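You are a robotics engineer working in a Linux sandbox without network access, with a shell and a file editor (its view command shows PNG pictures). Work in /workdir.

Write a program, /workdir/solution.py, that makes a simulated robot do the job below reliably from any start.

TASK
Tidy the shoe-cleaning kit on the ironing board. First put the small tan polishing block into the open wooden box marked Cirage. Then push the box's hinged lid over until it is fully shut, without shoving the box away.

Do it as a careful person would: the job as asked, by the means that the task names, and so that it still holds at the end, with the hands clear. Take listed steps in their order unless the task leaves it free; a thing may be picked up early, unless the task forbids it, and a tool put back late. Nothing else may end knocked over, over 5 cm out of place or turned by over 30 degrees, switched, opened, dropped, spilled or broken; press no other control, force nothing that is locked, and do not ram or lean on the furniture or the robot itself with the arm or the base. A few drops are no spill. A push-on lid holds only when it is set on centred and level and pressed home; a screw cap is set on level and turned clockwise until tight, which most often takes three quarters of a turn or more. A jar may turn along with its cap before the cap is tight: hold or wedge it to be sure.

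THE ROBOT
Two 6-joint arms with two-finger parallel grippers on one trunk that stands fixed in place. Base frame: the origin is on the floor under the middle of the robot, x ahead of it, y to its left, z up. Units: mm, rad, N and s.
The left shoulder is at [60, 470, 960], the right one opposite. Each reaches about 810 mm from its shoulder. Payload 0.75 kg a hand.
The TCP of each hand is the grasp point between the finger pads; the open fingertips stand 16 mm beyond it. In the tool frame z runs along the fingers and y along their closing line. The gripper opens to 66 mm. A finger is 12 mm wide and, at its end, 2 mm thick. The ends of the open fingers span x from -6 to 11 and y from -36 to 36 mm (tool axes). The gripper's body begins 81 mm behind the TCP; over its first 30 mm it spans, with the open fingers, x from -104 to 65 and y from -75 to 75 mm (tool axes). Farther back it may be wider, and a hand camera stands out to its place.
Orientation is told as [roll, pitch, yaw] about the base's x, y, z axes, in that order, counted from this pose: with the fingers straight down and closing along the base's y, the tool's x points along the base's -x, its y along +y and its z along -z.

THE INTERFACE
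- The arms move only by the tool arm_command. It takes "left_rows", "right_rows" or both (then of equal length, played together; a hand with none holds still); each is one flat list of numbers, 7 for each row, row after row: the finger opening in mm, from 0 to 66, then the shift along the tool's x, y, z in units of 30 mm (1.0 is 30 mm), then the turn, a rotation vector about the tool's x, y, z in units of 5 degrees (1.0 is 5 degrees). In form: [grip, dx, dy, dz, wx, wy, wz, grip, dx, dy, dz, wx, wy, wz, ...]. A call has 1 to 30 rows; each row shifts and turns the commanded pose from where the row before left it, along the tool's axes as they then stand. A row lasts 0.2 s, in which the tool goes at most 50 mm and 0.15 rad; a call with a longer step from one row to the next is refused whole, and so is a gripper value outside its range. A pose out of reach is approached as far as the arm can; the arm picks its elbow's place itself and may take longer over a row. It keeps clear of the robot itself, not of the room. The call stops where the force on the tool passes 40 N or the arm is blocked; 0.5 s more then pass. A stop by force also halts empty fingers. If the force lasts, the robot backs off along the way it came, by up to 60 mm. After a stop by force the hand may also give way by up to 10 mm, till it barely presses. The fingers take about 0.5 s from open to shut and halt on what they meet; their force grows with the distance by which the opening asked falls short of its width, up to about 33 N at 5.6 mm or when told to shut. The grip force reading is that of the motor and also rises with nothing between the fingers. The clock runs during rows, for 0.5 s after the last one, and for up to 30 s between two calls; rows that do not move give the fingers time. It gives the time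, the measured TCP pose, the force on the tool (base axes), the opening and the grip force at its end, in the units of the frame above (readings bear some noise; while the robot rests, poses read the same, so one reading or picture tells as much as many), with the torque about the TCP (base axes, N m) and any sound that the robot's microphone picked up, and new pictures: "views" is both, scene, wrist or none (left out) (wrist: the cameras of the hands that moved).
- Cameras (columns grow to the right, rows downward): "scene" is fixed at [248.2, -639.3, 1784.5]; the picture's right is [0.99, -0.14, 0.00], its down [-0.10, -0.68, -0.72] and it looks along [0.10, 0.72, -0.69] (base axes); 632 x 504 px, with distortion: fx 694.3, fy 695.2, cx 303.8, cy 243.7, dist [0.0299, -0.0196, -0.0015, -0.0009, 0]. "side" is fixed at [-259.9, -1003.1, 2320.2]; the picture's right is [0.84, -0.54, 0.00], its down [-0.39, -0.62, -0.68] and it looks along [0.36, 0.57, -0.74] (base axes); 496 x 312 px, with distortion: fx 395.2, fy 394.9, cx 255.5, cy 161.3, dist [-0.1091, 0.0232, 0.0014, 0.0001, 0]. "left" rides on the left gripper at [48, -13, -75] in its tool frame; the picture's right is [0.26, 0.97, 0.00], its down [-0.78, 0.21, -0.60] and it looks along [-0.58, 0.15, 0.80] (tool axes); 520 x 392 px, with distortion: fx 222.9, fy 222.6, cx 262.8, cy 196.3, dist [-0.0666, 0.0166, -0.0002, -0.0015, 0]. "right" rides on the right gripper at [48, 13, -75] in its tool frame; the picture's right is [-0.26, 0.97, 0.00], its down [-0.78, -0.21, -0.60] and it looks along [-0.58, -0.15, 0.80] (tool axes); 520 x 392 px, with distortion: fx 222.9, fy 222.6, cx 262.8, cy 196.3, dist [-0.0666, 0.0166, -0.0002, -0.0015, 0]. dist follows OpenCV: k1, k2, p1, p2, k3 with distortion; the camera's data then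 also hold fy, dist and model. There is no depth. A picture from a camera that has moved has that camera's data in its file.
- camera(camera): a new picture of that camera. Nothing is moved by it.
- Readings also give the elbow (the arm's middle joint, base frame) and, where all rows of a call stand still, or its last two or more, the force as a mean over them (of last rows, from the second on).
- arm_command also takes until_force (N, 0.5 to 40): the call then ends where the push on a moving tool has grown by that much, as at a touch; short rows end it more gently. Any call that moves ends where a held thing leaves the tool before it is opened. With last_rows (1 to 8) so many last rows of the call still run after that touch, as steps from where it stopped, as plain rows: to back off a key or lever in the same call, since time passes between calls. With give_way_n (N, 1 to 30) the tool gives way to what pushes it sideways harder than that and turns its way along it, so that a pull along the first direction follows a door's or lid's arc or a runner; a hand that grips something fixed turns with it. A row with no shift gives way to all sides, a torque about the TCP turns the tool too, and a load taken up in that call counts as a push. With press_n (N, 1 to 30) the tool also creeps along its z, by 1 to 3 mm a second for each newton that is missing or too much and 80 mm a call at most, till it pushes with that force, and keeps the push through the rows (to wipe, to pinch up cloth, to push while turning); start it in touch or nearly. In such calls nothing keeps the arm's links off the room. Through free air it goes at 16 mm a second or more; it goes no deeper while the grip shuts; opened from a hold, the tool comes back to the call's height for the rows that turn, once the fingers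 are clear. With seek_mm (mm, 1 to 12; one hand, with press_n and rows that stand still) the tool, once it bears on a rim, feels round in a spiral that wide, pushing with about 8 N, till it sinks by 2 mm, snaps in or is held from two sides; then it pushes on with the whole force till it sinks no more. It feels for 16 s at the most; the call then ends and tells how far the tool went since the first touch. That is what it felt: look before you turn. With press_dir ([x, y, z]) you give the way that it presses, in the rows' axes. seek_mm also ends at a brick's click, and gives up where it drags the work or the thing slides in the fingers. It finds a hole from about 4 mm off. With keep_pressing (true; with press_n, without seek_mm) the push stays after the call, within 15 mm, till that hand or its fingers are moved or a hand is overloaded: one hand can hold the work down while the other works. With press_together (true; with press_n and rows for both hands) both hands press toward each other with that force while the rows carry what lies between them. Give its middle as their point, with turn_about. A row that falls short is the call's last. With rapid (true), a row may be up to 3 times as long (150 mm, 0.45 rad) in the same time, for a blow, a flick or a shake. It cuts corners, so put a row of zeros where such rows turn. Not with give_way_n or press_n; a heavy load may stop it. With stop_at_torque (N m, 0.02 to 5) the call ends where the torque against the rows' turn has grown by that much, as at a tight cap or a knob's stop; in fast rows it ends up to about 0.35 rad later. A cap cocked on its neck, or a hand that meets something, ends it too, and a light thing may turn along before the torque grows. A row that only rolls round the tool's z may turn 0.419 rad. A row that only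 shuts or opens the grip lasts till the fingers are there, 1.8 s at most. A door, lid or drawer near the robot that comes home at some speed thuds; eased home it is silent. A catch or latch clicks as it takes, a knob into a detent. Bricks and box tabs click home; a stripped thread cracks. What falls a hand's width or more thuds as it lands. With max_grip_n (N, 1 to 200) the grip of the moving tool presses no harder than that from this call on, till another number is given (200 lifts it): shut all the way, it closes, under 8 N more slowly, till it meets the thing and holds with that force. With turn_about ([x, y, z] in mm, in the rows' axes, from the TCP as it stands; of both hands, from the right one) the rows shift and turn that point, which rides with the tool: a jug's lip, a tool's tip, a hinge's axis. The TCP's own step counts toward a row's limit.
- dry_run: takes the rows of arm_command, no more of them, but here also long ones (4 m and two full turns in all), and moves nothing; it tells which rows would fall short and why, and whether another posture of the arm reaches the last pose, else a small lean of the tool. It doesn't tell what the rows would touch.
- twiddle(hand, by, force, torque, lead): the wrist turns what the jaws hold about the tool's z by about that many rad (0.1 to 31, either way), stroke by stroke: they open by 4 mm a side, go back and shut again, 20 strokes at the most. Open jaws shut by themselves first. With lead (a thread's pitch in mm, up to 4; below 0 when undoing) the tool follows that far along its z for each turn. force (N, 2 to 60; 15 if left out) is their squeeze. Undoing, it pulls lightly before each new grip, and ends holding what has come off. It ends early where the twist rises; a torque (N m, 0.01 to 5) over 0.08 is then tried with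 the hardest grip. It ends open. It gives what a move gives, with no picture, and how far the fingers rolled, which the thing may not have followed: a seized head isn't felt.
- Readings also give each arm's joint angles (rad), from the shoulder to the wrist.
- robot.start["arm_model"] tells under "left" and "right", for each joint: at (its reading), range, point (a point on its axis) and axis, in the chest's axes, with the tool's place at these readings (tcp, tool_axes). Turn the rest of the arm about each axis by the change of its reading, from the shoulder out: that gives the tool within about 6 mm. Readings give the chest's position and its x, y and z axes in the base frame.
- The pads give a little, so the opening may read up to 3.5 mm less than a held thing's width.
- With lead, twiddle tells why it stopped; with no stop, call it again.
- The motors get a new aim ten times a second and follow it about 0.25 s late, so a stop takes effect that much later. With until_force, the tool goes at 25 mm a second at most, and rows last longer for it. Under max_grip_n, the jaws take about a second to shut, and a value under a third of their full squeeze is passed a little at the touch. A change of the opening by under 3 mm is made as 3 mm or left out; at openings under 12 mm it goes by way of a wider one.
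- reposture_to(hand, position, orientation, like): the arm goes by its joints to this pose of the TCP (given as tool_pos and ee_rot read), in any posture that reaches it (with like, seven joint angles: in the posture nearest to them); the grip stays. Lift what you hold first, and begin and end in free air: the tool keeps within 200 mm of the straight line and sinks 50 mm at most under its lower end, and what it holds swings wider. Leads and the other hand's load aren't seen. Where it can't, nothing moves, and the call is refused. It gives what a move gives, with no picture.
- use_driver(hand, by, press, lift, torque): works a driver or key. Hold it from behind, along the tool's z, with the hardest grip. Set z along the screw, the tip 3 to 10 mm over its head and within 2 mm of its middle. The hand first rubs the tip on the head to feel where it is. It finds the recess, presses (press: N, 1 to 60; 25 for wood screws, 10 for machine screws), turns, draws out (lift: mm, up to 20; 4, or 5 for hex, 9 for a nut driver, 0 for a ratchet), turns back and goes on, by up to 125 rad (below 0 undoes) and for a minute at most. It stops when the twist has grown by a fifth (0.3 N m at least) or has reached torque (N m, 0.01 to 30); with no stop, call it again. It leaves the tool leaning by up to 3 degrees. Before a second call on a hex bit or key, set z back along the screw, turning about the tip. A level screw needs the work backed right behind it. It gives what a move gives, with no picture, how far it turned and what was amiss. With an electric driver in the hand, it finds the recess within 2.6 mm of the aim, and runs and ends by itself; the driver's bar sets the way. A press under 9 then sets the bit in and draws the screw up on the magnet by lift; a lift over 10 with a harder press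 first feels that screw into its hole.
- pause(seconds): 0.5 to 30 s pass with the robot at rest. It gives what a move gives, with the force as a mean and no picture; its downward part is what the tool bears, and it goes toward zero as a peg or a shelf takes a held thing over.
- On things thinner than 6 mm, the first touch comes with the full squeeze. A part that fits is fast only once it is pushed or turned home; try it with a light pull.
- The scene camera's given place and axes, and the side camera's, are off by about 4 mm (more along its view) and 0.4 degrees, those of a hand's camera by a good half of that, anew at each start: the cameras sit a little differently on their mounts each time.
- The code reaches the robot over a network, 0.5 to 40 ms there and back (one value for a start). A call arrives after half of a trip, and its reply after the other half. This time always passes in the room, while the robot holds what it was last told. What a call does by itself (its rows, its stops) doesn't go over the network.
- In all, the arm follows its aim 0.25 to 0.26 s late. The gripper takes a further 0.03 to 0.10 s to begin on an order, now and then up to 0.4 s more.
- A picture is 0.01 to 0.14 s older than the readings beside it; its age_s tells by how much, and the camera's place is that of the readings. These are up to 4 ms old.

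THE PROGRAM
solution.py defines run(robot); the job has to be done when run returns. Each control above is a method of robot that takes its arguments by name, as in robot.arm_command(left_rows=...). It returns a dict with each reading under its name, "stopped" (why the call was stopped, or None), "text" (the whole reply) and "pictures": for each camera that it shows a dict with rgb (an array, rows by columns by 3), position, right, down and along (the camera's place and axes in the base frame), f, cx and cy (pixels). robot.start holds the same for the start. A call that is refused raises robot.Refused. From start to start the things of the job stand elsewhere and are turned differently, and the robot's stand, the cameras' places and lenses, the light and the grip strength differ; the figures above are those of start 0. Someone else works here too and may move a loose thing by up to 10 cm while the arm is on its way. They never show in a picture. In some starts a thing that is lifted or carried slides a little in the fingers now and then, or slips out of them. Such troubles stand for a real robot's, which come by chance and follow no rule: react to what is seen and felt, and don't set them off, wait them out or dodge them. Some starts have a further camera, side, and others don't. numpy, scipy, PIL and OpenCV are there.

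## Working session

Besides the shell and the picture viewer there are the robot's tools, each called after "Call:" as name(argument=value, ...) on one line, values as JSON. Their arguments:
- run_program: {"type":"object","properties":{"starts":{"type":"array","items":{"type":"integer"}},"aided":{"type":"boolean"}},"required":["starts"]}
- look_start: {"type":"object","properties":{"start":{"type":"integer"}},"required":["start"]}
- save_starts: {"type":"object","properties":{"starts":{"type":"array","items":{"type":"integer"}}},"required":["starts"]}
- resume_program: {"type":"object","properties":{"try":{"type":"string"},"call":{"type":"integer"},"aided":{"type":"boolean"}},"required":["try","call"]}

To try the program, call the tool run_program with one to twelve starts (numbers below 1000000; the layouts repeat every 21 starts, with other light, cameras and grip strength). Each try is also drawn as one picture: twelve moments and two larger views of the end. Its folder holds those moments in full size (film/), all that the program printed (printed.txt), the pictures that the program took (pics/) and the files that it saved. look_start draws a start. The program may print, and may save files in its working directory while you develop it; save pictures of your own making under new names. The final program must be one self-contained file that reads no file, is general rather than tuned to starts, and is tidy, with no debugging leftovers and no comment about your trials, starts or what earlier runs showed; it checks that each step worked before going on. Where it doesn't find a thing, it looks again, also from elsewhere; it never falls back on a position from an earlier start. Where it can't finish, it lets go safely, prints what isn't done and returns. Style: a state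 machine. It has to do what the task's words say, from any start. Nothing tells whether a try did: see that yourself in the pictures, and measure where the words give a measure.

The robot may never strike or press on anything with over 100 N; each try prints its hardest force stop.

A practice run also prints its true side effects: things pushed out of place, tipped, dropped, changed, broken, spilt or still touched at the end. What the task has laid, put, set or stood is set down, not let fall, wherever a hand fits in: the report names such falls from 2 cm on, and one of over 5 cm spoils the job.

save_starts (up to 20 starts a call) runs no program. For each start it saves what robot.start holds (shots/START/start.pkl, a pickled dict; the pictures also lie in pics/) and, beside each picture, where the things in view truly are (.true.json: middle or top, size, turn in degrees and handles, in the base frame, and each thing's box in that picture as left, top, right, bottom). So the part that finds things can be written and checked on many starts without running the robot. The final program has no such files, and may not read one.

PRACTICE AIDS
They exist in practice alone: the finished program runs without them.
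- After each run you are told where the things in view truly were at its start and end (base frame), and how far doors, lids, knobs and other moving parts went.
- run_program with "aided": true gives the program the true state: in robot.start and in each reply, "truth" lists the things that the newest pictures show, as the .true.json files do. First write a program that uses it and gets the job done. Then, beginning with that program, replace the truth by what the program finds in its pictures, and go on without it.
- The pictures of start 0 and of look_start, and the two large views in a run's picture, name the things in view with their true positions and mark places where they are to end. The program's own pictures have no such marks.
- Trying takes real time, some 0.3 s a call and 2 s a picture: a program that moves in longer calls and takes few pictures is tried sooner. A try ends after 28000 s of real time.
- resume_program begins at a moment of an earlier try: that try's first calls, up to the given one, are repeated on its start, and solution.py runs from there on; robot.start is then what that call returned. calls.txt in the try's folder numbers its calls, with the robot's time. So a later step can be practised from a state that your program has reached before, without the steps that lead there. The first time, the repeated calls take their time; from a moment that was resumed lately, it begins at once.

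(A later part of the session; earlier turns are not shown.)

Call:
run_program(starts=[0,3,9,10,14,19], aided=true)

```text
start 0: the program ran to its end; ended at 88 s after 25 calls; force stops 0; side effects: none; picture: runs/005_start0/film.png
truly, at the start (base frame, mm): felt polishing block middle [331.0, -55.0, 895.0], turned -67.0 degrees; shoe polish box middle [501.0, -27.0, 929.0], turned 41.0 degrees; shoe polish box lid middle [451.0, 31.0, 1039.0], turned to 100.3 degrees (shut 0.0, open 105.0); napkin middle [448.0, -560.0, 881.0], its own corners [[340.0, -466.0, 880.0], [340.0, -471.0, 881.0], [346.0, -470.0, 882.0], [350.0, -467.0, 883.0]], 26% lying open; lids drawer middle [588.0, -390.0, 1316.0], slid to 0.0 (shut 0.0, open 133.0); radish drawer middle [588.0, -570.0, 1316.0], slid to 0.0 (shut 0.0, open 133.0); creased napkin middle [452.0, -295.0, 880.0], its own corners [[333.0, -168.0, 880.0], [322.0, -394.0, 883.0], [553.0, -408.0, 880.0], [565.0, -185.0, 881.0]], 100% lying open; ironing board middle [447.0, -399.0, 439.0], turned -90.0 degrees; pegs drawer middle [588.0, -210.0, 1316.0], slid to 0.0 (shut 0.0, open 133.0); bay drawer middle [588.0, -390.0, 1466.0], slid to 0.0 (shut 0.0, open 133.0); leek drawer middle [588.0, -750.0, 1316.0], slid to 0.0 (shut 0.0, open 133.0); thyme drawer middle [588.0, -570.0, 1466.0], slid to 0.0 (shut 0.0, open 133.0)
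truly, at the end (base frame, mm): felt polishing block middle [331.0, -55.0, 895.0], turned -67.0 degrees; shoe polish box middle [501.0, -27.0, 929.0], turned 41.0 degrees; shoe polish box lid middle [451.0, 31.0, 1039.0], turned to 100.3 degrees (shut 0.0, open 105.0); creased napkin middle [452.0, -295.0, 880.0], its own corners [[333.0, -168.0, 880.0], [322.0, -394.0, 883.0], [553.0, -408.0, 880.0], [565.0, -185.0, 881.0]], 100% lying open; string drawer middle [588.0, -30.0, 1316.0], slid to 0.0 (shut 0.0, open 133.0); pegs drawer middle [588.0, -210.0, 1316.0], slid to 0.0 (shut 0.0, open 133.0); corks drawer middle [588.0, 150.0, 1316.0], slid to 0.0 (shut 0.0, open 133.0)
truly, parts that move: shoe polish box lid turns from 0 (shut) to 105 (open) degrees: 100.3 at the start, 100.3 to 100.3 on the way, 100.3 at the end; lids drawer slides from 0 (shut) to 133 (open) mm: 0 at the start, 0 to 0 on the way, 0 at the end; radish drawer slides from 0 (shut) to 133 (open) mm: 0 at the start, 0 to 0 on the way, 0 at the end; pegs drawer slides from 0 (shut) to 133 (open) mm: 0 at the start, 0 to 0 on the way, 0 at the end; bay drawer slides from 0 (shut) to 133 (open) mm: 0 at the start, 0 to 0 on the way, 0 at the end; leek drawer slides from 0 (shut) to 133 (open) mm: 0 at the start, 0 to 0 on the way, 0 at the end; thyme drawer slides from 0 (shut) to 133 (open) mm: 0 at the start, 0 to 0 on the way, 0 at the end; back kitchen light switch turns from -22 (shut) to 22 (open) degrees: 22 at the start, 22 to 22 on the way, 22 at the end
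3] err [ 3.5  3.6 -7.5] rot [-0.8  0.2  0.1] F [11.7, 11.0, 4.6] w 66.0 0.1 q [0.899, -0.213, 0.0, 1.833, -0.302, 0.934, -1.372] None
v10 t 39.3 cmd [ 393.9 -132.  1058.1] err [-1.6 -0.9 -1.9] rot [-0.7 -0.1  0.4] F [-14.1, -11.4, -9.2] w 66.0 0.1 q [0.742, 0.176, 0.0, 1.395, 0.126, 1.258, -0.031] None
v11 t 42.6 cmd [ 434.1 -174.3 1099.3] err [  2.8   3.7 -13.3] rot [-1.2  1.   0.2] F [16.1, 11.7, 7.0] w 66.0 0.0 q [0.614, 0.089, 0.0, 1.461, 0.157, 1.098, 1.241] None
v12 t 47.0 cmd [ 324.6  -60.9 1094. ] err [-0.1 -1.2 -4.5] rot [-0.6  0.2 -0.3] F [-3.2, -16.1, -7.8] w 66.0 0.1 q [1.26, 0.194, 0.0, 1.405, -0.723, 1.281, 0.531] None
v13 t 54.6 cmd [ 335.  -114.9 1145.5] err [  2.3   4.2 -14. ] rot [-2.   0.6  0.3] F [5.1, 10.5, 3.5] w 66.0 0.1 q [0.977, 0.014, 0.0, 1.4, -0.157, 1.244, 2.072] None
v14 t 59.1 cmd [ 338.3  -97.3 1156.5] err [ 0.  -0.8 -3.4] rot [-0.4 -0.1 -0.2] F [-8.6, -18.2, -15.3] w 66.0 0.0 q [1.08, 0.202, 0.0, 1.065, -0.358, 1.578, 0.213] None
v15 t 62.1 cmd [ 334.8 -108.3 1050.7] err [  1.5   2.4 -13.4] rot [-1.8  0.5  0.1] F [8.8, 16.7, 5.4] w 66.0 0.1 q [1.028, 0.112, 0.0, 1.562, -0.272, 1.148, 1.297] None
v16 t 64.6 cmd [ 275.7   -3.3 1093.5] err [ 1.6 -1.3 -3.8] rot [-0.8 -0.2  0. ] F [-6.8, -25.8, -14.3] w 66.0 0.0 q [1.248, 0.445, 0.0, 0.883, -0.298, 1.62, 2.185] None
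v17 t 69.9 cmd [ 374.6 -179.3 1128.3] err [ 1.7  3.9 -9.3] rot [-1.3  0.8 -0.2] F [9.6, 11.2, 7.0] w 66.0 0.1 q [0.846, -0.25, 0.0, 1.881, -0.339, 0.686, -0.017] None
v18 t 72.8 cmd [ 290.2  -64.6 1112.7] err [ 1.3 -0.6 -4. ] rot [-0.9 -0.6  0.1] F [-7.7, -19.4, -13.3] w 66.0 0.0 q [1.138, 0.288, 0.0, 1.045, -0.204, 1.649, 1.063] None
v19 t 74.4 cmd [ 330.    -6.9 1017. ] err [ 1.2 -2.1 -5.6] rot [-1.1  0.1 -0.2] F [-8.8, -24.4, -6.6] w 66.0 0.0 q [1.203, 0.592, 0.0, 0.929, -0.449, 1.559, 1.412] None
v20 t 76.7 cmd [ 284.5  -53.8 1055.3] err [  1.2   2.1 -14.2] rot [-2.3 -0.  -0.3] F [5.5, 19.0, 2.1] w 66.0 0.0 q [1.349, 0.143, 0.0, 1.658, -0.817, 1.082, 1.689] None
v21 t 81.4 cmd [ 360.7 -121.6 1157.5] err [-0.9  0.9 -2.3] rot [-0.9 -0.4  0.1] F [-15.7, -22.4, -19.3] w 66.0 0.0 q [0.96, 0.393, 0.0, 0.714, -0.244, 1.922, -0.286] None
v22 t 86.4 cmd [ 273.5  -55.9 1068.4] err [  1.9   1.9 -13.8] rot [-1.9  0.3  0. ] F [7.7, 16.5, 6.2] w 66.0 0.1 q [1.161, 0.077, 0.0, 1.571, -0.185, 1.051, 1.806] None
v23 t 88.1 cmd [ 285.8  -90.4 1120.3] err [-1.6 -1.9 -3.3] rot [-0.4  0.   0.2] F [-5.7, -17.0, -11.3] w 66.0 0.1 q [1.183, 0.093, 0.0, 1.326, -0.332, 1.456, 2.105] None

start 3: the program ran to its end; ended at 94 s after 27 calls; force stops 0; side effects: none; picture: runs/005_start3/film.png
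truly, at the start (base frame, mm): felt polishing block middle [252.0, -135.0, 895.0], turned 130.0 degrees; shoe polish box middle [466.0, -170.0, 929.0], turned -33.0 degrees; shoe polish box lid middle [507.0, -106.0, 1039.0], turned to 100.3 degrees (shut 0.0, open 105.0); pegs drawer middle [538.0, -360.0, 1316.0], slid to 0.0 (shut 0.0, open 133.0); string drawer middle [538.0, -180.0, 1316.0], slid to 0.0 (shut 0.0, open 133.0); lids drawer middle [538.0, -540.0, 1316.0], slid to 0.0 (shut 0.0, open 133.0); moulds drawer middle [538.0, -360.0, 1466.0], slid to 0.0 (shut 0.0, open 133.0); creased napkin middle [402.0, -445.0, 880.0], its own corners [[283.0, -318.0, 880.0], [272.0, -544.0, 883.0], [502.0, -559.0, 880.0], [515.0, -335.0, 881.0]], 100% lying open; back kitchen light switch middle [650.0, 310.0, 1193.0], turned to 22.0 degrees (shut -22.0, open 22.0); soap drawer middle [538.0, -180.0, 1466.0], slid to 0.0 (shut 0.0, open 133.0); corks drawer middle [538.0, 0.0, 1316.0], slid to 0.0 (shut 0.0, open 133.0)
truly, at the end (base frame, mm): felt polishing block middle [252.0, -135.0, 895.0], turned 130.0 degrees; shoe polish box middle [466.0, -170.0, 929.0], turned -33.0 degrees; shoe polish box lid middle [507.0, -106.0, 1039.0], turned to 100.3 degrees (shut 0.0, open 105.0); string drawer middle [538.0, -180.0, 1316.0], slid to 0.0 (shut 0.0, open 133.0); pegs drawer middle [538.0, -360.0, 1316.0], slid to 0.0 (shut 0.0, open 133.0); creased napkin middle [402.0, -445.0, 880.0], its own corners [[283.0, -318.0, 880.0], [272.0, -544.0, 883.0], [502.0, -559.0, 880.0], [515.0, -335.0, 881.0]], 100% lying open; corks drawer middle [538.0, 0.0, 1316.0], slid to 0.0 (shut 0.0, open 133.0); back kitchen light switch middle [650.0, 310.0, 1193.0], turned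 to 22.0 degrees (shut -22.0, open 22.0); soap drawer middle [538.0, -180.0, 1466.0], slid to 0.0 (shut 0.0, open 133.0); moulds drawer middle [538.0, -360.0, 1466.0], slid to 0.0 (shut 0.0, open 133.0); lids drawer middle [538.0, -540.0, 1316.0], slid to 0.0 (shut 0.0, open 133.0); nuts drawer middle [538.0, 0.0, 1466.0], slid to 0.0 (shut 0.0, open 133.0)
truly, parts that move: shoe polish box lid turns from 0 (shut) to 105 (open) degrees: 100.3 at the start, 100.3 to 100.3 on the way, 100.3 at the end; pegs drawer slides from 0 (shut) to 133 (open) mm: 0 at the start, 0 to 0 on the way, 0 at the end; string drawer slides from 0 (shut) to 133 (open) mm: 0 at the start, 0 to 0 on the way, 0 at the end; lids drawer slides from 0 (shut) to 133 (open) mm: 0 at the start, 0 to 0 on the way, 0 at the end; moulds drawer slides from 0 (shut) to 133 (open) mm: 0 at the start, 0 to 0 on the way, 0 at the end; back kitchen light switch turns from -22 (shut) to 22 (open) degrees: 22 at the start, 22 to 22 on the way, 22 at the end; soap drawer slides from 0 (shut) to 133 (open) mm: 0 at the start, 0 to 0 on the way, 0 at the end; corks drawer slides from 0 (shut) to 133 (open) mm: 0 at the start, 0 to 0 on the way, 0 at the end
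4.8 -221.3 1077. ] err [ 2.2  1.1 -6.9] rot [-0.8  0.8 -0.5] F [12.0, 10.0, 5.4] w 66.0 0.1 q [0.744, -0.119, 0.0, 1.723, -0.129, 1.169, -1.171] None
v10 t 47.9 cmd [ 350.8 -317.3 1032.4] err [ 1.   1.8 -3.9] rot [-0.1  0.7  0.7] F [12.1, 2.5, 3.3] w 66.0 0.1 q [0.154, -0.469, 0.0, 2.384, 0.935, 0.738, -2.356] None
v11 t 51.3 cmd [ 400.9 -222.9 1058.8] err [-3.2 -2.2 -3.3] rot [-0.   0.3  0.2] F [-9.1, -8.7, -3.7] w 66.0 0.1 q [0.607, -0.209, 0.0, 1.967, 0.066, 0.7, -1.152] None
v12 t 53.6 cmd [ 302.8 -207.6 1096.3] err [-1.9 -2.3 -2.6] rot [ 0.   0.1 -0.1] F [-3.0, -11.8, -9.3] w 66.0 0.1 q [1.084, -0.148, 0.0, 1.709, -0.48, 1.44, -0.649] None
v13 t 59.0 cmd [ 306.1 -146.5 1099.3] err [ 0.8  2.5 -6.8] rot [-1.2  0.4  0.4] F [7.7, 13.0, 6.6] w 66.0 0.0 q [0.932, -0.166, 0.0, 1.738, -0.023, 1.045, 1.597] None
v14 t 61.1 cmd [ 402.8 -224.8 1055.4] err [-2.8 -0.6 -2.1] rot [-0.1  0.1  0. ] F [-13.9, -8.0, -8.1] w 66.0 0.1 q [0.562, 0.096, 0.0, 1.489, 0.133, 1.407, 0.93] None
v15 t 63.2 cmd [ 262.8  -71.9 1053.2] err [ 0.4  0.4 -2. ] rot [ 0.1 -0.  -0. ] F [-7.4, -21.9, -10.5] w 66.0 0.1 q [1.246, 0.494, 0.0, 0.953, -0.358, 1.939, 1.497] None
v16 t 65.2 cmd [ 328.5 -125.4 1019.3] err [ -0.4   2.9 -11.3] rot [-1.1  0.7 -0.1] F [7.5, 17.6, 4.0] w 66.0 0.0 q [1.108, 0.26, 0.0, 1.464, -0.445, 1.435, 1.082] None
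v17 t 67.5 cmd [ 360.9 -216.7 1068.5] err [-0.5  3.6 -8.1] rot [-1.   0.9  0.3] F [5.1, 13.5, 4.1] w 66.0 0.1 q [1.026, -0.091, 0.0, 1.843, -0.73, 1.189, 1.843] None
v18 t 69.3 cmd [ 257.8 -177.3  994.7] err [ 3.7  1.3 -4.2] rot [-0.9  0.2 -0.3] F [4.2, 12.3, 1.3] w 66.0 0.1 q [1.253, -0.271, 0.0, 2.288, -0.836, 0.737, 2.272] None
v19 t 73.6 cmd [ 340.8 -289.4 1071.7] err [ -1.1   1.  -10. ] rot [-0.8  0.9  0.2] F [0.1, 1.1, -8.4] w 66.0 0.1 q [0.754, -0.358, 0.0, 2.016, -0.339, 1.086, 0.543] None
v20 t 81.3 cmd [ 393.6 -199.6 1103.8] err [-2.6 -0.8 -3.1] rot [-0.3  0.2  0.4] F [-12.2, -3.3, -7.3] w 66.0 0.1 q [0.415, -0.087, 0.0, 1.719, 0.681, 1.115, 2.042] None
v21 t 84.6 cmd [ 362.4 -314.2 1096. ] err [ 4.  -0.2 -5.2] rot [-0.   0.9 -0.4] F [12.8, 3.3, 4.7] w 66.0 0.1 q [0.086, -0.213, 0.0, 1.868, 0.719, 1.384, 0.822] None
v22 t 91.9 cmd [ 357.4 -227.7 1163.1] err [  0.8   1.4 -13.3] rot [-1.1  1.4 -0.3] F [0.7, -0.2, -7.0] w 66.0 0.1 q [0.86, -0.278, 0.0, 1.716, -0.38, 1.129, -0.641] None
v23 t 93.8 cmd [ 369.2 -206.5 1113.9] err [-1.7 -0.7 -2.5] rot [0.1 0.1 0.1] F [-6.7, -11.8, -8.7] w 66.0 0.0 q [0.953, -0.073, 0.0, 1.602, -0.532, 1.326, -0.12] None

start 9: the program ran to its end; ended at 93 s after 24 calls; force stops 0; side effects: none; picture: runs/005_start9/film.png
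truly, at the start (base frame, mm): felt polishing block middle [315.0, 159.0, 895.0], turned -150.0 degrees; shoe polish box middle [426.0, 240.0, 929.0], turned 136.0 degrees; shoe polish box lid middle [373.0, 185.0, 1039.0], turned to 100.3 degrees (shut 0.0, open 105.0); corks drawer middle [416.0, 416.0, 1316.0], slid to 0.0 (shut 0.0, open 133.0); string drawer middle [543.0, 289.0, 1316.0], slid to 0.0 (shut 0.0, open 133.0); nuts drawer middle [416.0, 416.0, 1466.0], slid to 0.0 (shut 0.0, open 133.0); soap drawer middle [543.0, 289.0, 1466.0], slid to 0.0 (shut 0.0, open 133.0); pegs drawer middle [670.0, 161.0, 1316.0], slid to 0.0 (shut 0.0, open 133.0)
truly, at the end (base frame, mm): felt polishing block middle [315.0, 159.0, 895.0], turned -150.0 degrees; shoe polish box middle [426.0, 240.0, 929.0], turned 136.0 degrees; shoe polish box lid middle [373.0, 185.0, 1039.0], turned to 100.3 degrees (shut 0.0, open 105.0); corks drawer middle [416.0, 416.0, 1316.0], slid to 0.0 (shut 0.0, open 133.0); string drawer middle [543.0, 289.0, 1316.0], slid to 0.0 (shut 0.0, open 133.0)
truly, parts that move: shoe polish box lid turns from 0 (shut) to 105 (open) degrees: 100.3 at the start, 100.3 to 100.3 on the way, 100.3 at the end; corks drawer slides from 0 (shut) to 133 (open) mm: 0 at the start, 0 to 0 on the way, 0 at the end; string drawer slides from 0 (shut) to 133 (open) mm: 0 at the start, 0 to 0 on the way, 0 at the end; nuts drawer slides from 0 (shut) to 133 (open) mm: 0 at the start, 0 to 0 on the way, 0 at the end; soap drawer slides from 0 (shut) to 133 (open) mm: 0 at the start, 0 to 0 on the way, 0 at the end; pegs drawer slides from 0 (shut) to 133 (open) mm: 0 at the start, 0 to 0 on the way, 0 at the end
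one
v9 t 39.4 cmd [ 261.4  363.7 1061.5] err [-0.1 -0.5 -1. ] rot [0.1 0.2 0.1] F [7.8, -2.4, 8.2] w 65.9 0.0 q [0.093, -0.92, 0.0, 2.454, 0.548, 1.002, -0.553] None
v10 t 44.9 cmd [ 348.7  287.7 1121.6] err [-2.4  2.2 -0.6] rot [-0.3  0.1  0.3] F [-7.1, 10.7, -9.9] w 65.9 0.1 q [0.885, -0.155, 0.0, 1.648, -0.569, 1.59, -1.494] None
v11 t 49.2 cmd [ 243.6  297.4 1125.3] err [ 0.4 -1.5 -1.5] rot [0.7 0.1 0.1] F [6.2, -9.6, 8.0] w 65.9 0.0 q [1.114, -0.489, 0.0, 1.901, -0.457, 1.564, 0.215] None
v12 t 53.7 cmd [ 298.3  275.2 1165. ] err [-3.2  1.5 -0.1] rot [-0.2 -0.3  0.1] F [-7.5, 6.8, -12.3] w 65.9 0.0 q [0.937, -0.33, 0.0, 1.628, -0.386, 1.588, -1.496] None
v13 t 59.3 cmd [ 225.6  286.3 1103.8] err [ 0.8 -2.2 -0.8] rot [ 0.5 -0.1  0.1] F [7.1, -6.7, 6.4] w 65.9 0.1 q [1.042, -0.504, 0.0, 1.937, -0.251, 1.501, 0.892] None
v14 t 62.6 cmd [ 272.3  181.9 1067.6] err [-0.8  1.3  0.1] rot [ 0.1 -0.  -0.2] F [-5.1, 14.4, -6.9] w 65.9 0.0 q [1.15, 0.068, 0.0, 1.522, -0.396, 1.712, 2.114] None
v15 t 66.3 cmd [ 246.4  203.2 1106.2] err [ 0.5 -1.7 -8. ] rot [1.5 0.1 0.3] F [-0.6, 2.0, -7.9] w 65.9 0.0 q [1.168, 0.068, 0.0, 1.429, -0.363, 1.937, 0.698] None
v16 t 68.0 cmd [ 285.8  262.1 1167.3] err [ 0.  -4.4 -4.3] rot [0.9 0.5 0.2] F [5.8, -12.1, 8.9] w 65.9 0.0 q [1.171, -0.265, 0.0, 1.658, -0.681, 1.663, 0.276] None
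v17 t 70.2 cmd [ 275.3   98.5 1143.7] err [-0.8  1.2 -0.3] rot [ 0.4 -0.1  0.1] F [-4.7, 21.3, -14.1] w 65.9 0.1 q [1.309, 0.311, 0.0, 0.991, -0.634, 1.913, 0.93] None
v18 t 74.1 cmd [ 258.9  328.  1163.7] err [ 0.7 -1.1 -1.5] rot [0.2 0.3 0.1] F [7.1, -7.1, 10.7] w 65.9 0.0 q [0.532, -0.513, 0.0, 1.738, 0.112, 1.621, -0.656] None
v19 t 78.0 cmd [ 269.7  205.5 1156.7] err [-1.5  2.5 -0.4] rot [-0.3  0.2  0.4] F [-3.3, 12.7, -11.2] w 65.9 0.0 q [1.18, -0.192, 0.0, 1.543, -0.482, 1.627, -1.368] None
v20 t 82.1 cmd [ 261.8  262.5 1157.7] err [ 0.1 -4.4 -2.9] rot [ 0.6  0.2 -0.7] F [4.8, -12.5, 9.1] w 65.9 0.1 q [1.119, -0.328, 0.0, 1.669, -0.463, 1.642, 0.283] None
v21 t 87.5 cmd [ 226.1  159.1 1098.9] err [-0.6  1.4  0. ] rot [-0.  -0.3 -0.5] F [-3.2, 17.4, -9.7] w 65.9 0.0 q [1.318, 0.129, 0.0, 1.368, -0.457, 1.92, 2.489] None
v22 t 89.8 cmd [ 359.8   67.2 1074.5] err [-3.6 -0.5 -0.3] rot [ 0.4  0.1 -0.4] F [-5.2, 9.5, -3.6] w 65.9 0.1 q [1.155, 0.405, 0.0, 1.072, -0.574, 1.566, 2.496] None
v23 t 92.7 cmd [ 227.7  216.6 1092.2] err [-0.1 -3.6 -3.2] rot [0.9 0.1 0.2] F [5.6, -11.7, 7.5] w 65.9 0.0 q [1.08, -0.248, 0.0, 1.752, -0.134, 1.525, 1.461] None

start 10: the program ran to its end; ended at 91 s after 24 calls; force stops 0; side effects: none; picture: runs/005_start10/film.png
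truly, at the start (base frame, mm): felt polishing block middle [437.0, -8.0, 895.0], turned 136.0 degrees; shoe polish box middle [537.0, 187.0, 929.0], turned -69.0 degrees; shoe polish box lid middle [609.0, 214.0, 1039.0], turned to 100.3 degrees (shut 0.0, open 105.0); corks drawer middle [416.0, 345.0, 1316.0], slid to 0.0 (shut 0.0, open 133.0); string drawer middle [543.0, 218.0, 1316.0], slid to 0.0 (shut 0.0, open 133.0); nuts drawer middle [416.0, 345.0, 1466.0], slid to 0.0 (shut 0.0, open 133.0); soap drawer middle [543.0, 218.0, 1466.0], slid to 0.0 (shut 0.0, open 133.0); pegs drawer middle [670.0, 91.0, 1316.0], slid to 0.0 (shut 0.0, open 133.0)
truly, at the end (base frame, mm): felt polishing block middle [437.0, -8.0, 895.0], turned 136.0 degrees; shoe polish box middle [537.0, 187.0, 929.0], turned -69.0 degrees; shoe polish box lid middle [609.0, 214.0, 1039.0], turned to 100.3 degrees (shut 0.0, open 105.0); string drawer middle [543.0, 218.0, 1316.0], slid to 0.0 (shut 0.0, open 133.0); pegs drawer middle [670.0, 91.0, 1316.0], slid to 0.0 (shut 0.0, open 133.0); creased napkin middle [634.0, -66.0, 880.0], its own corners [[460.0, -60.0, 880.0], [612.0, -228.0, 883.0], [786.0, -75.0, 880.0], [636.0, 92.0, 881.0]], 100% lying open; corks drawer middle [416.0, 345.0, 1316.0], slid to 0.0 (shut 0.0, open 133.0); soap drawer middle [543.0, 218.0, 1466.0], slid to 0.0 (shut 0.0, open 133.0); lids drawer middle [798.0, -37.0, 1316.0], slid to 0.0 (shut 0.0, open 133.0); ironing board middle [704.0, -143.0, 439.0], turned -45.0 degrees; moulds drawer middle [670.0, 91.0, 1466.0], slid to 0.0 (shut 0.0, open 133.0)
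truly, parts that move: shoe polish box lid turns from 0 (shut) to 105 (open) degrees: 100.3 at the start, 100.3 to 100.3 on the way, 100.3 at the end; corks drawer slides from 0 (shut) to 133 (open) mm: 0 at the start, 0 to 0 on the way, 0 at the end; string drawer slides from 0 (shut) to 133 (open) mm: 0 at the start, 0 to 0 on the way, 0 at the end; nuts drawer slides from 0 (shut) to 133 (open) mm: 0 at the start, 0 to 0 on the way, 0 at the end; soap drawer slides from 0 (shut) to 133 (open) mm: 0 at the start, 0 to 0 on the way, 0 at the end; pegs drawer slides from 0 (shut) to 133 (open) mm: 0 at the start, 0 to 0 on the way, 0 at the end; lids drawer slides from 0 (shut) to 133 (open) mm: 0 at the start, 0 to 0 on the way, 0 at the end; moulds drawer slides from 0 (shut) to 133 (open) mm: 0 at the start, 0 to 0 on the way, 0 at the end
.094] None
v9 t 39.2 cmd [ 418.8  132.2 1025.9] err [-1.6 -0.3  1.1] rot [ 0.  -0.2  0.1] F [-17.6, 20.1, -10.9] w 66.0 0.1 q [0.869, 0.534, 0.0, 0.935, -0.283, 1.737, 1.035] None
v10 t 44.1 cmd [ 371.8  195.9 1119.7] err [ 1.5 -3.9 -8.3] rot [1.1 0.8 0.5] F [10.4, -15.4, 7.7] w 66.0 0.0 q [0.983, 0.019, 0.0, 1.496, -0.567, 1.414, -1.007] None
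v11 t 47.7 cmd [ 417.9  147.1 1005.2] err [0.  0.8 6.6] rot [-0.6 -0.4  0.4] F [2.6, -2.3, 7.2] w 66.0 0.0 q [1.018, 0.183, 0.0, 1.73, -0.927, 1.007, 0.36] None
v12 t 52.6 cmd [ 407.1   74.8 1055.9] err [-1.2  0.7  0.3] rot [ 0.1 -0.1 -0.4] F [-16.2, 25.5, -13.8] w 66.0 0.0 q [0.974, 0.593, 0.0, 0.744, -0.335, 1.733, 1.26] None
v13 t 55.5 cmd [ 364.4  186.8 1107.2] err [-0.4 -3.7 -6.6] rot [0.5 0.8 0.3] F [7.6, -15.0, 6.7] w 66.0 0.0 q [0.969, -0.171, 0.0, 1.801, -0.555, 0.986, 0.81] None
v14 t 59.3 cmd [ 473.7  122.7 1033.5] err [-1.8 -1.3 -0.3] rot [ 0.1  0.2 -0.2] F [-17.3, 25.0, -8.8] w 66.0 0.1 q [0.953, 0.679, 0.0, 0.81, -0.744, 1.688, 2.243] None
v15 t 64.0 cmd [373.   41.7 997.1] err [ 1.  -1.   2.8] rot [-1.  -0.4  0.3] F [2.2, -3.6, 4.5] w 66.0 0.1 q [1.292, 0.794, 0.0, 0.995, -1.197, 1.745, 1.323] None
v16 t 67.4 cmd [ 290.1  304.6 1075.3] err [-1.4 -1.7 -1.6] rot [ 0.3 -0.1  0.4] F [2.0, -13.9, 2.6] w 66.0 0.0 q [1.302, -0.37, 0.0, 2.26, -1.091, 1.471, 0.984] None
v17 t 72.2 cmd [ 395.7  214.2 1033. ] err [-4.   2.   1.6] rot [ 0.1 -0.  -0.3] F [-11.5, 9.1, -6.7] w 66.0 0.1 q [0.712, -0.051, 0.0, 1.773, -0.145, 1.03, 1.178] None
v18 t 74.7 cmd [ 430.6   85.8 1041.9] err [-1.   0.8  0.6] rot [ 0.1  0.1 -0.2] F [-15.5, 23.7, -10.8] w 66.0 0.0 q [0.958, 0.56, 0.0, 0.873, -0.424, 1.602, 1.529] None
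v19 t 79.5 cmd [320.8 147.  983. ] err [ 0.5 -1.6 -8. ] rot [1.4 0.3 0.8] F [4.1, -17.7, -4.1] w 66.0 0.1 q [1.342, 0.361, 0.0, 1.803, -1.138, 1.501, 1.25] None
v20 t 81.8 cmd [ 330.2  157.6 1102.1] err [ -1.   -4.  -13.1] rot [1.7 0.5 0.2] F [-1.1, 0.7, -9.8] w 66.0 0.1 q [1.035, 0.127, 0.0, 1.358, -0.356, 1.583, 0.534] None
v21 t 84.0 cmd [ 313.4  271.6 1098.4] err [-1.2 -2.5 -2.9] rot [0.5 0.6 0.8] F [6.3, -13.1, 6.8] w 66.0 0.0 q [1.068, -0.354, 0.0, 1.983, -0.703, 1.293, 0.478] None
v22 t 86.3 cmd [ 353.4  231.  1130.7] err [-2.8  1.5  0.6] rot [-0.2  0.2  0.4] F [-5.8, 15.3, -8.7] w 66.0 0.1 q [1.117, 0.023, 0.0, 1.569, -0.913, 1.686, -0.298] None
v23 t 90.7 cmd [ 526.1  144.5 1061.9] err [-3.2 -0.1  0.6] rot [0.3 0.1 0.3] F [-21.0, 22.8, -9.2] w 66.0 0.1 q [0.84, 0.67, 0.0, 0.71, -0.691, 1.599, -2.079] None

start 14: the program ran to its end; ended at 96 s after 26 calls; force stops 0; side effects: none; picture: runs/005_start14/film.png
truly, at the start (base frame, mm): felt polishing block middle [347.0, -27.0, 895.0], turned 34.0 degrees; shoe polish box middle [492.0, -12.0, 929.0], turned -88.0 degrees; shoe polish box lid middle [568.0, -9.0, 1039.0], turned to 100.3 degrees (shut 0.0, open 105.0); napkin middle [448.0, -560.0, 881.0], its own corners [[340.0, -466.0, 880.0], [340.0, -471.0, 881.0], [346.0, -470.0, 882.0], [350.0, -467.0, 883.0]], 26% lying open; lids drawer middle [588.0, -390.0, 1316.0], slid to 0.0 (shut 0.0, open 133.0); radish drawer middle [588.0, -570.0, 1316.0], slid to 0.0 (shut 0.0, open 133.0); creased napkin middle [452.0, -295.0, 880.0], its own corners [[333.0, -168.0, 880.0], [322.0, -394.0, 883.0], [553.0, -408.0, 880.0], [565.0, -185.0, 881.0]], 100% lying open; ironing board middle [447.0, -399.0, 439.0], turned -90.0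 degrees; back kitchen light switch middle [700.0, 460.0, 1193.0], turned to 22.0 degrees (shut -22.0, open 22.0); pegs drawer middle [588.0, -210.0, 1316.0], slid to 0.0 (shut 0.0, open 133.0); leek drawer middle [588.0, -750.0, 1316.0], slid to 0.0 (shut 0.0, open 133.0); bay drawer middle [588.0, -390.0, 1466.0], slid to 0.0 (shut 0.0, open 133.0); thyme drawer middle [588.0, -570.0, 1466.0], slid to 0.0 (shut 0.0, open 133.0)
truly, at the end (base frame, mm): felt polishing block middle [347.0, -27.0, 895.0], turned 33.0 degrees; shoe polish box middle [567.0, -48.0, 929.0], turned -80.0 degrees; shoe polish box lid middle [647.0, -35.0, 1037.0], turned to 105.0 degrees (shut 0.0, open 105.0); string drawer middle [588.0, -30.0, 1316.0], slid to 0.0 (shut 0.0, open 133.0); pegs drawer middle [588.0, -210.0, 1316.0], slid to 0.0 (shut 0.0, open 133.0); creased napkin middle [452.0, -295.0, 880.0], its own corners [[333.0, -168.0, 880.0], [322.0, -394.0, 883.0], [553.0, -408.0, 880.0], [565.0, -185.0, 881.0]], 100% lying open; corks drawer middle [588.0, 150.0, 1316.0], slid to 0.0 (shut 0.0, open 133.0); back kitchen light switch middle [700.0, 460.0, 1193.0], turned to 22.0 degrees (shut -22.0, open 22.0); soap drawer middle [588.0, -30.0, 1466.0], slid to 0.0 (shut 0.0, open 133.0); lids drawer middle [588.0, -390.0, 1316.0], slid to 0.0 (shut 0.0, open 133.0); moulds drawer middle [588.0, -210.0, 1466.0], slid to 0.0 (shut 0.0, open 133.0)
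truly, parts that move: shoe polish box lid turns from 0 (shut) to 105 (open) degrees: 100.3 at the start, 100.3 to 105 on the way, 105 at the end; lids drawer slides from 0 (shut) to 133 (open) mm: 0 at the start, 0 to 0 on the way, 0 at the end; radish drawer slides from 0 (shut) to 133 (open) mm: 0 at the start, 0 to 0 on the way, 0 at the end; back kitchen light switch turns from -22 (shut) to 22 (open) degrees: 22 at the start, 22 to 22 on the way, 22 at the end; pegs drawer slides from 0 (shut) to 133 (open) mm: 0 at the start, 0 to 0 on the way, 0 at the end; leek drawer slides from 0 (shut) to 133 (open) mm: 0 at the start, 0 to 0 on the way, 0 at the end; bay drawer slides from 0 (shut) to 133 (open) mm: 0 at the start, 0 to 0 on the way, 0 at the end; thyme drawer slides from 0 (shut) to 133 (open) mm: 0 at the start, 0 to 0 on the way, 0 at the end
.5] err [  2.9   2.8 -10.7] rot [-1.5  0.9  0.4] F [11.3, 10.6, 5.5] w 66.0 0.0 q [0.674, -0.099, 0.0, 1.758, 0.023, 1.108, -0.377] None
v10 t 42.7 cmd [ 348.9 -136.8 1076.8] err [ 0.7 -2.6 -1.7] rot [-0.7  0.1  0.3] F [-6.7, -12.3, -6.6] w 66.0 0.1 q [0.932, -0.031, 0.0, 1.639, -0.204, 1.079, 0.831] None
v11 t 44.6 cmd [ 349.6 -111.4 1081.6] err [ 0.7 -1.5 -3.4] rot [-0.8 -0.1  0.1] F [-7.4, -13.9, -7.7] w 66.0 0.0 q [0.983, 0.066, 0.0, 1.501, -0.239, 1.168, 1.356] None
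v12 t 49.8 cmd [ 426.  -115.2 1161.4] err [-1.7  1.7 -3.3] rot [-0.7  0.2  0.4] F [-11.8, -14.7, -11.7] w 66.0 0.2 q [0.942, 0.197, 0.0, 1.136, -0.457, 1.293, -0.812] None
v13 t 53.7 cmd [ 333.3   16.8 1095.7] err [ 0.9  0.5 -5.7] rot [-0.8  0.  -0.2] F [-7.5, -24.8, -11.8] w 66.0 0.0 q [1.241, 0.513, 0.0, 0.857, -0.539, 1.454, -2.342] None
v14 t 61.5 cmd [ 401.9 -179.8 1088.8] err [  3.5   3.7 -11.9] rot [-1.6  0.9  0.4] F [13.0, 11.0, 4.3] w 66.0 0.0 q [0.66, -0.091, 0.0, 1.763, 0.14, 0.81, -0.808] None
v15 t 64.3 cmd [ 373.7 -132.6 1021.2] err [ 2.9 -2.3  3.1] rot [-0.4 -0.5 -0.3] F [0.8, 0.1, 7.3] w 66.0 0.0 q [0.979, -0.045, 0.0, 1.97, -0.756, 0.59, -0.286] None
v16 t 70.0 cmd [ 277.1 -134.7 1154.3] err [  1.2   5.2 -16.1] rot [-2.5  0.3  0.2] F [2.1, 2.2, -8.3] w 66.0 0.1 q [1.316, -0.129, 0.0, 1.649, -0.712, 1.279, 2.131] None
v17 t 72.0 cmd [ 438.2  -22.  1060.8] err [-1.6 -0.8 -5.7] rot [-1.   0.2 -0.3] F [-10.4, -16.3, -4.0] w 66.0 0.1 q [1.04, 0.415, 0.0, 1.203, -0.627, 1.002, 1.655] None
v18 t 75.9 cmd [ 451.3  -54.2 1051. ] err [-0.6  1.1 -2.6] rot [-0.8 -0.1  0.3] F [-19.7, -23.6, -12.4] w 66.0 0.1 q [0.88, 0.698, 0.0, 0.572, -0.176, 1.637, 2.407] None
v19 t 80.8 cmd [ 346.  -213.9 1108.4] err [ 3.1  2.4 -7.2] rot [-1.1  1.  -0.3] F [11.7, 7.1, 7.0] w 66.0 0.1 q [0.623, -0.291, 0.0, 1.88, 0.26, 0.942, 0.401] None
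v20 t 83.3 cmd [ 331.9  -48.5 1045.4] err [ 0.5 -0.9 -3.4] rot [-0.7  0.1  0.3] F [-7.9, -20.8, -8.1] w 66.0 0.1 q [1.157, 0.431, 0.0, 1.086, -0.414, 1.543, 1.075] None
v21 t 86.5 cmd [ 398.3  -91.  1041.7] err [  1.1   4.1 -18.5] rot [-2.3  0.9  0.1] F [12.6, 19.2, 4.5] w 66.0 0.1 q [0.956, 0.3, 0.0, 1.356, -0.316, 1.162, 1.679] None
v22 t 91.6 cmd [ 331.6  -63.8 1056.1] err [ 0.4 -1.  -4.2] rot [-0.4 -0.1 -0.2] F [-5.3, -19.5, -6.7] w 66.0 0.0 q [1.239, 0.384, 0.0, 1.215, -0.677, 1.529, 0.356] None
v23 t 96.3 cmd [ 341.8 -104.9 1139.1] err [  1.4   7.2 -13.7] rot [-2.3  0.4  0.3] F [7.3, 17.2, 6.8] w 66.0 0.1 q [1.107, 0.037, 0.0, 1.456, -0.489, 1.169, 2.279] None

start 19: the program ran to its end; ended at 96 s after 26 calls; force stops 0; side effects: none; picture: runs/005_start19/film.png
truly, at the start (base frame, mm): felt polishing block middle [288.0, -88.0, 895.0], turned 92.0 degrees; shoe polish box middle [474.0, -92.0, 929.0], turned -28.0 degrees; shoe polish box lid middle [510.0, -25.0, 1039.0], turned to 100.3 degrees (shut 0.0, open 105.0); string drawer middle [538.0, -130.0, 1316.0], slid to 0.0 (shut 0.0, open 133.0); pegs drawer middle [538.0, -310.0, 1316.0], slid to 0.0 (shut 0.0, open 133.0); back kitchen light switch middle [651.0, 360.0, 1193.0], turned to 22.0 degrees (shut -22.0, open 22.0); soap drawer middle [538.0, -130.0, 1466.0], slid to 0.0 (shut 0.0, open 133.0); moulds drawer middle [538.0, -310.0, 1466.0], slid to 0.0 (shut 0.0, open 133.0); corks drawer middle [538.0, 50.0, 1316.0], slid to 0.0 (shut 0.0, open 133.0); lids drawer middle [538.0, -490.0, 1316.0], slid to 0.0 (shut 0.0, open 133.0); creased napkin middle [402.0, -395.0, 880.0], its own corners [[283.0, -268.0, 880.0], [272.0, -494.0, 883.0], [502.0, -509.0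, 880.0], [515.0, -285.0, 881.0]], 100% lying open; nuts drawer middle [538.0, 50.0, 1466.0], slid to 0.0 (shut 0.0, open 133.0)
truly, at the end (base frame, mm): felt polishing block middle [288.0, -88.0, 895.0], turned 92.0 degrees; shoe polish box middle [461.0, -128.0, 929.0], turned -33.0 degrees; shoe polish box lid middle [505.0, -60.0, 1037.0], turned to 105.0 degrees (shut 0.0, open 105.0); string drawer middle [538.0, -130.0, 1316.0], slid to 0.0 (shut 0.0, open 133.0); corks drawer middle [538.0, 50.0, 1316.0], slid to 0.0 (shut 0.0, open 133.0); pegs drawer middle [538.0, -310.0, 1316.0], slid to 0.0 (shut 0.0, open 133.0); soap drawer middle [538.0, -130.0, 1466.0], slid to 0.0 (shut 0.0, open 133.0); back kitchen light switch middle [651.0, 360.0, 1193.0], turned to 22.0 degrees (shut -22.0, open 22.0); nuts drawer middle [538.0, 50.0, 1466.0], slid to 0.0 (shut 0.0, open 133.0); moulds drawer middle [538.0, -310.0, 1466.0], slid to 0.0 (shut 0.0, open 133.0); creased napkin middle [402.0, -395.0, 880.0], its own corners [[283.0, -268.0, 880.0], [272.0, -494.0, 883.0], [502.0, -509.0, 880.0], [515.0, -285.0, 881.0]], 100% lying open; lids drawer middle [538.0, -490.0, 1316.0], slid to 0.0 (shut 0.0, open 133.0)
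truly, parts that move: shoe polish box lid turns from 0 (shut) to 105 (open) degrees: 100.3 at the start, 100.3 to 105 on the way, 105 at the end; string drawer slides from 0 (shut) to 133 (open) mm: 0 at the start, 0 to 0 on the way, 0 at the end; pegs drawer slides from 0 (shut) to 133 (open) mm: 0 at the start, 0 to 0 on the way, 0 at the end; back kitchen light switch turns from -22 (shut) to 22 (open) degrees: 22 at the start, 22 to 22 on the way, 22 at the end; soap drawer slides from 0 (shut) to 133 (open) mm: 0 at the start, 0 to 0 on the way, 0 at the end; moulds drawer slides from 0 (shut) to 133 (open) mm: 0 at the start, 0 to 0 on the way, 0 at the end; corks drawer slides from 0 (shut) to 133 (open) mm: 0 at the start, 0 to 0 on the way, 0 at the end; lids drawer slides from 0 (shut) to 133 (open) mm: 0 at the start, 0 to 0 on the way, 0 at the end
 35.3 cmd [ 312.5  -82.5 1099.3] err [ 0.8  3.1 -9.7] rot [-1.4  0.6  0.5] F [8.1, 13.9, 5.2] w 66.1 0.1 q [1.023, 0.026, 0.0, 1.529, -0.072, 1.073, 1.698] None
v10 t 38.9 cmd [ 333.   -59.6 1019.2] err [-0.3 -1.7  1.1] rot [ 0.4  0.1 -0.4] F [-8.3, -18.7, -7.3] w 66.1 0.0 q [1.157, 0.45, 0.0, 1.131, -0.44, 1.562, 1.08] None
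v11 t 42.2 cmd [ 267.1 -117.3  994.6] err [ 1.9  1.7 -7. ] rot [-1.2  0.  -0.3] F [4.4, 13.8, -0.2] w 66.1 0.1 q [1.293, -0.07, 0.0, 2.093, -0.85, 0.764, 2.311] None
v12 t 46.3 cmd [ 359.6 -221.9 1071.7] err [ -0.6   1.4 -10.4] rot [-0.6  1.1 -0. ] F [2.1, 4.6, -5.1] w 66.1 0.0 q [0.867, -0.152, 0.0, 1.822, -0.382, 1.112, 0.67] None
v13 t 54.0 cmd [ 404.4 -127.7 1103.8] err [-2.9 -0.8  1.6] rot [ 0.2 -0.2  0.3] F [-7.9, -4.2, -1.9] w 66.1 0.0 q [0.579, 0.052, 0.0, 1.543, 0.613, 1.04, 2.208] None
v14 t 57.3 cmd [ 383.3 -244.6 1096. ] err [ 2.9 -0.1 -7.9] rot [ 0.2  1.1 -0.2] F [10.4, 5.3, 1.5] w 66.1 0.0 q [0.291, -0.103, 0.0, 1.763, 0.702, 1.251, 0.977] None
v15 t 61.0 cmd [ 283.5  -86.5 1155.1] err [-2.7 -3.1 -0.3] rot [ 0.4 -0.2  0. ] F [-1.4, -8.0, -3.5] w 66.1 0.1 q [1.326, 0.234, 0.0, 1.086, -0.674, 1.747, 1.396] None
v16 t 64.5 cmd [ 407.4 -133.  1094.6] err [  2.    3.6 -10.7] rot [-1.4  0.9  0.4] F [12.6, 14.8, 6.2] w 66.1 0.1 q [0.782, 0.14, 0.0, 1.382, -0.021, 1.166, 1.995] None
v17 t 72.6 cmd [ 271.6 -170.5 1045.6] err [ 0.2  3.8 -6.4] rot [-0.6  0.3 -0.2] F [3.1, 13.4, -0.5] w 66.1 0.1 q [1.365, 0.115, 0.0, 1.731, -0.813, 1.595, 0.361] None
v18 t 78.1 cmd [ 564.3 -386.3  979.8] err [-2.   0.8  0. ] rot [0.7 0.6 0.4] F [-17.0, 3.0, -0.1] w 66.1 0.0 q [-0.148, 0.559, 0.0, 1.286, 0.918, 1.473, -1.955] None
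v19 t 83.7 cmd [ 375.7 -130.9 1065.7] err [  1.1   2.2 -10. ] rot [-1.  1. -0.] F [10.1, 16.0, 4.9] w 66.1 0.1 q [1.058, 0.206, 0.0, 1.438, -0.592, 1.339, 0.36] None
v20 t 85.8 cmd [ 321.2 -130.9 1104.3] err [ -2.9   2.  -13.4] rot [-1.8  0.7  0.4] F [0.3, 2.3, -7.4] w 66.1 0.1 q [0.983, 0.091, 0.0, 1.377, -0.129, 1.459, 0.539] None
v21 t 88.3 cmd [ 267.6 -145.  1124.3] err [ 1.9  0.4 -6. ] rot [-0.8  0.3 -0.2] F [8.9, 10.5, 5.0] w 66.1 0.1 q [1.035, -0.414, 0.0, 2.025, -0.11, 0.658, 1.075] None
v22 t 91.0 cmd [ 339.1 -265.1 1093.2] err [-2.1 -0.8 -1.2] rot [ 0.4 -0.  -0.1] F [-8.1, -5.0, -7.0] w 66.1 0.1 q [0.684, -0.37, 0.0, 1.925, -0.096, 1.08, 0.134] None
v23 t 96.5 cmd [ 400.5  -99.3 1153.4] err [-1.  -1.6  3.2] rot [ 0.3 -0.  -0.3] F [-3.2, -4.1, -0.8] w 66.1 0.0 q [0.883, 0.394, 0.0, 0.726, -0.145, 1.71, -2.159] None
```

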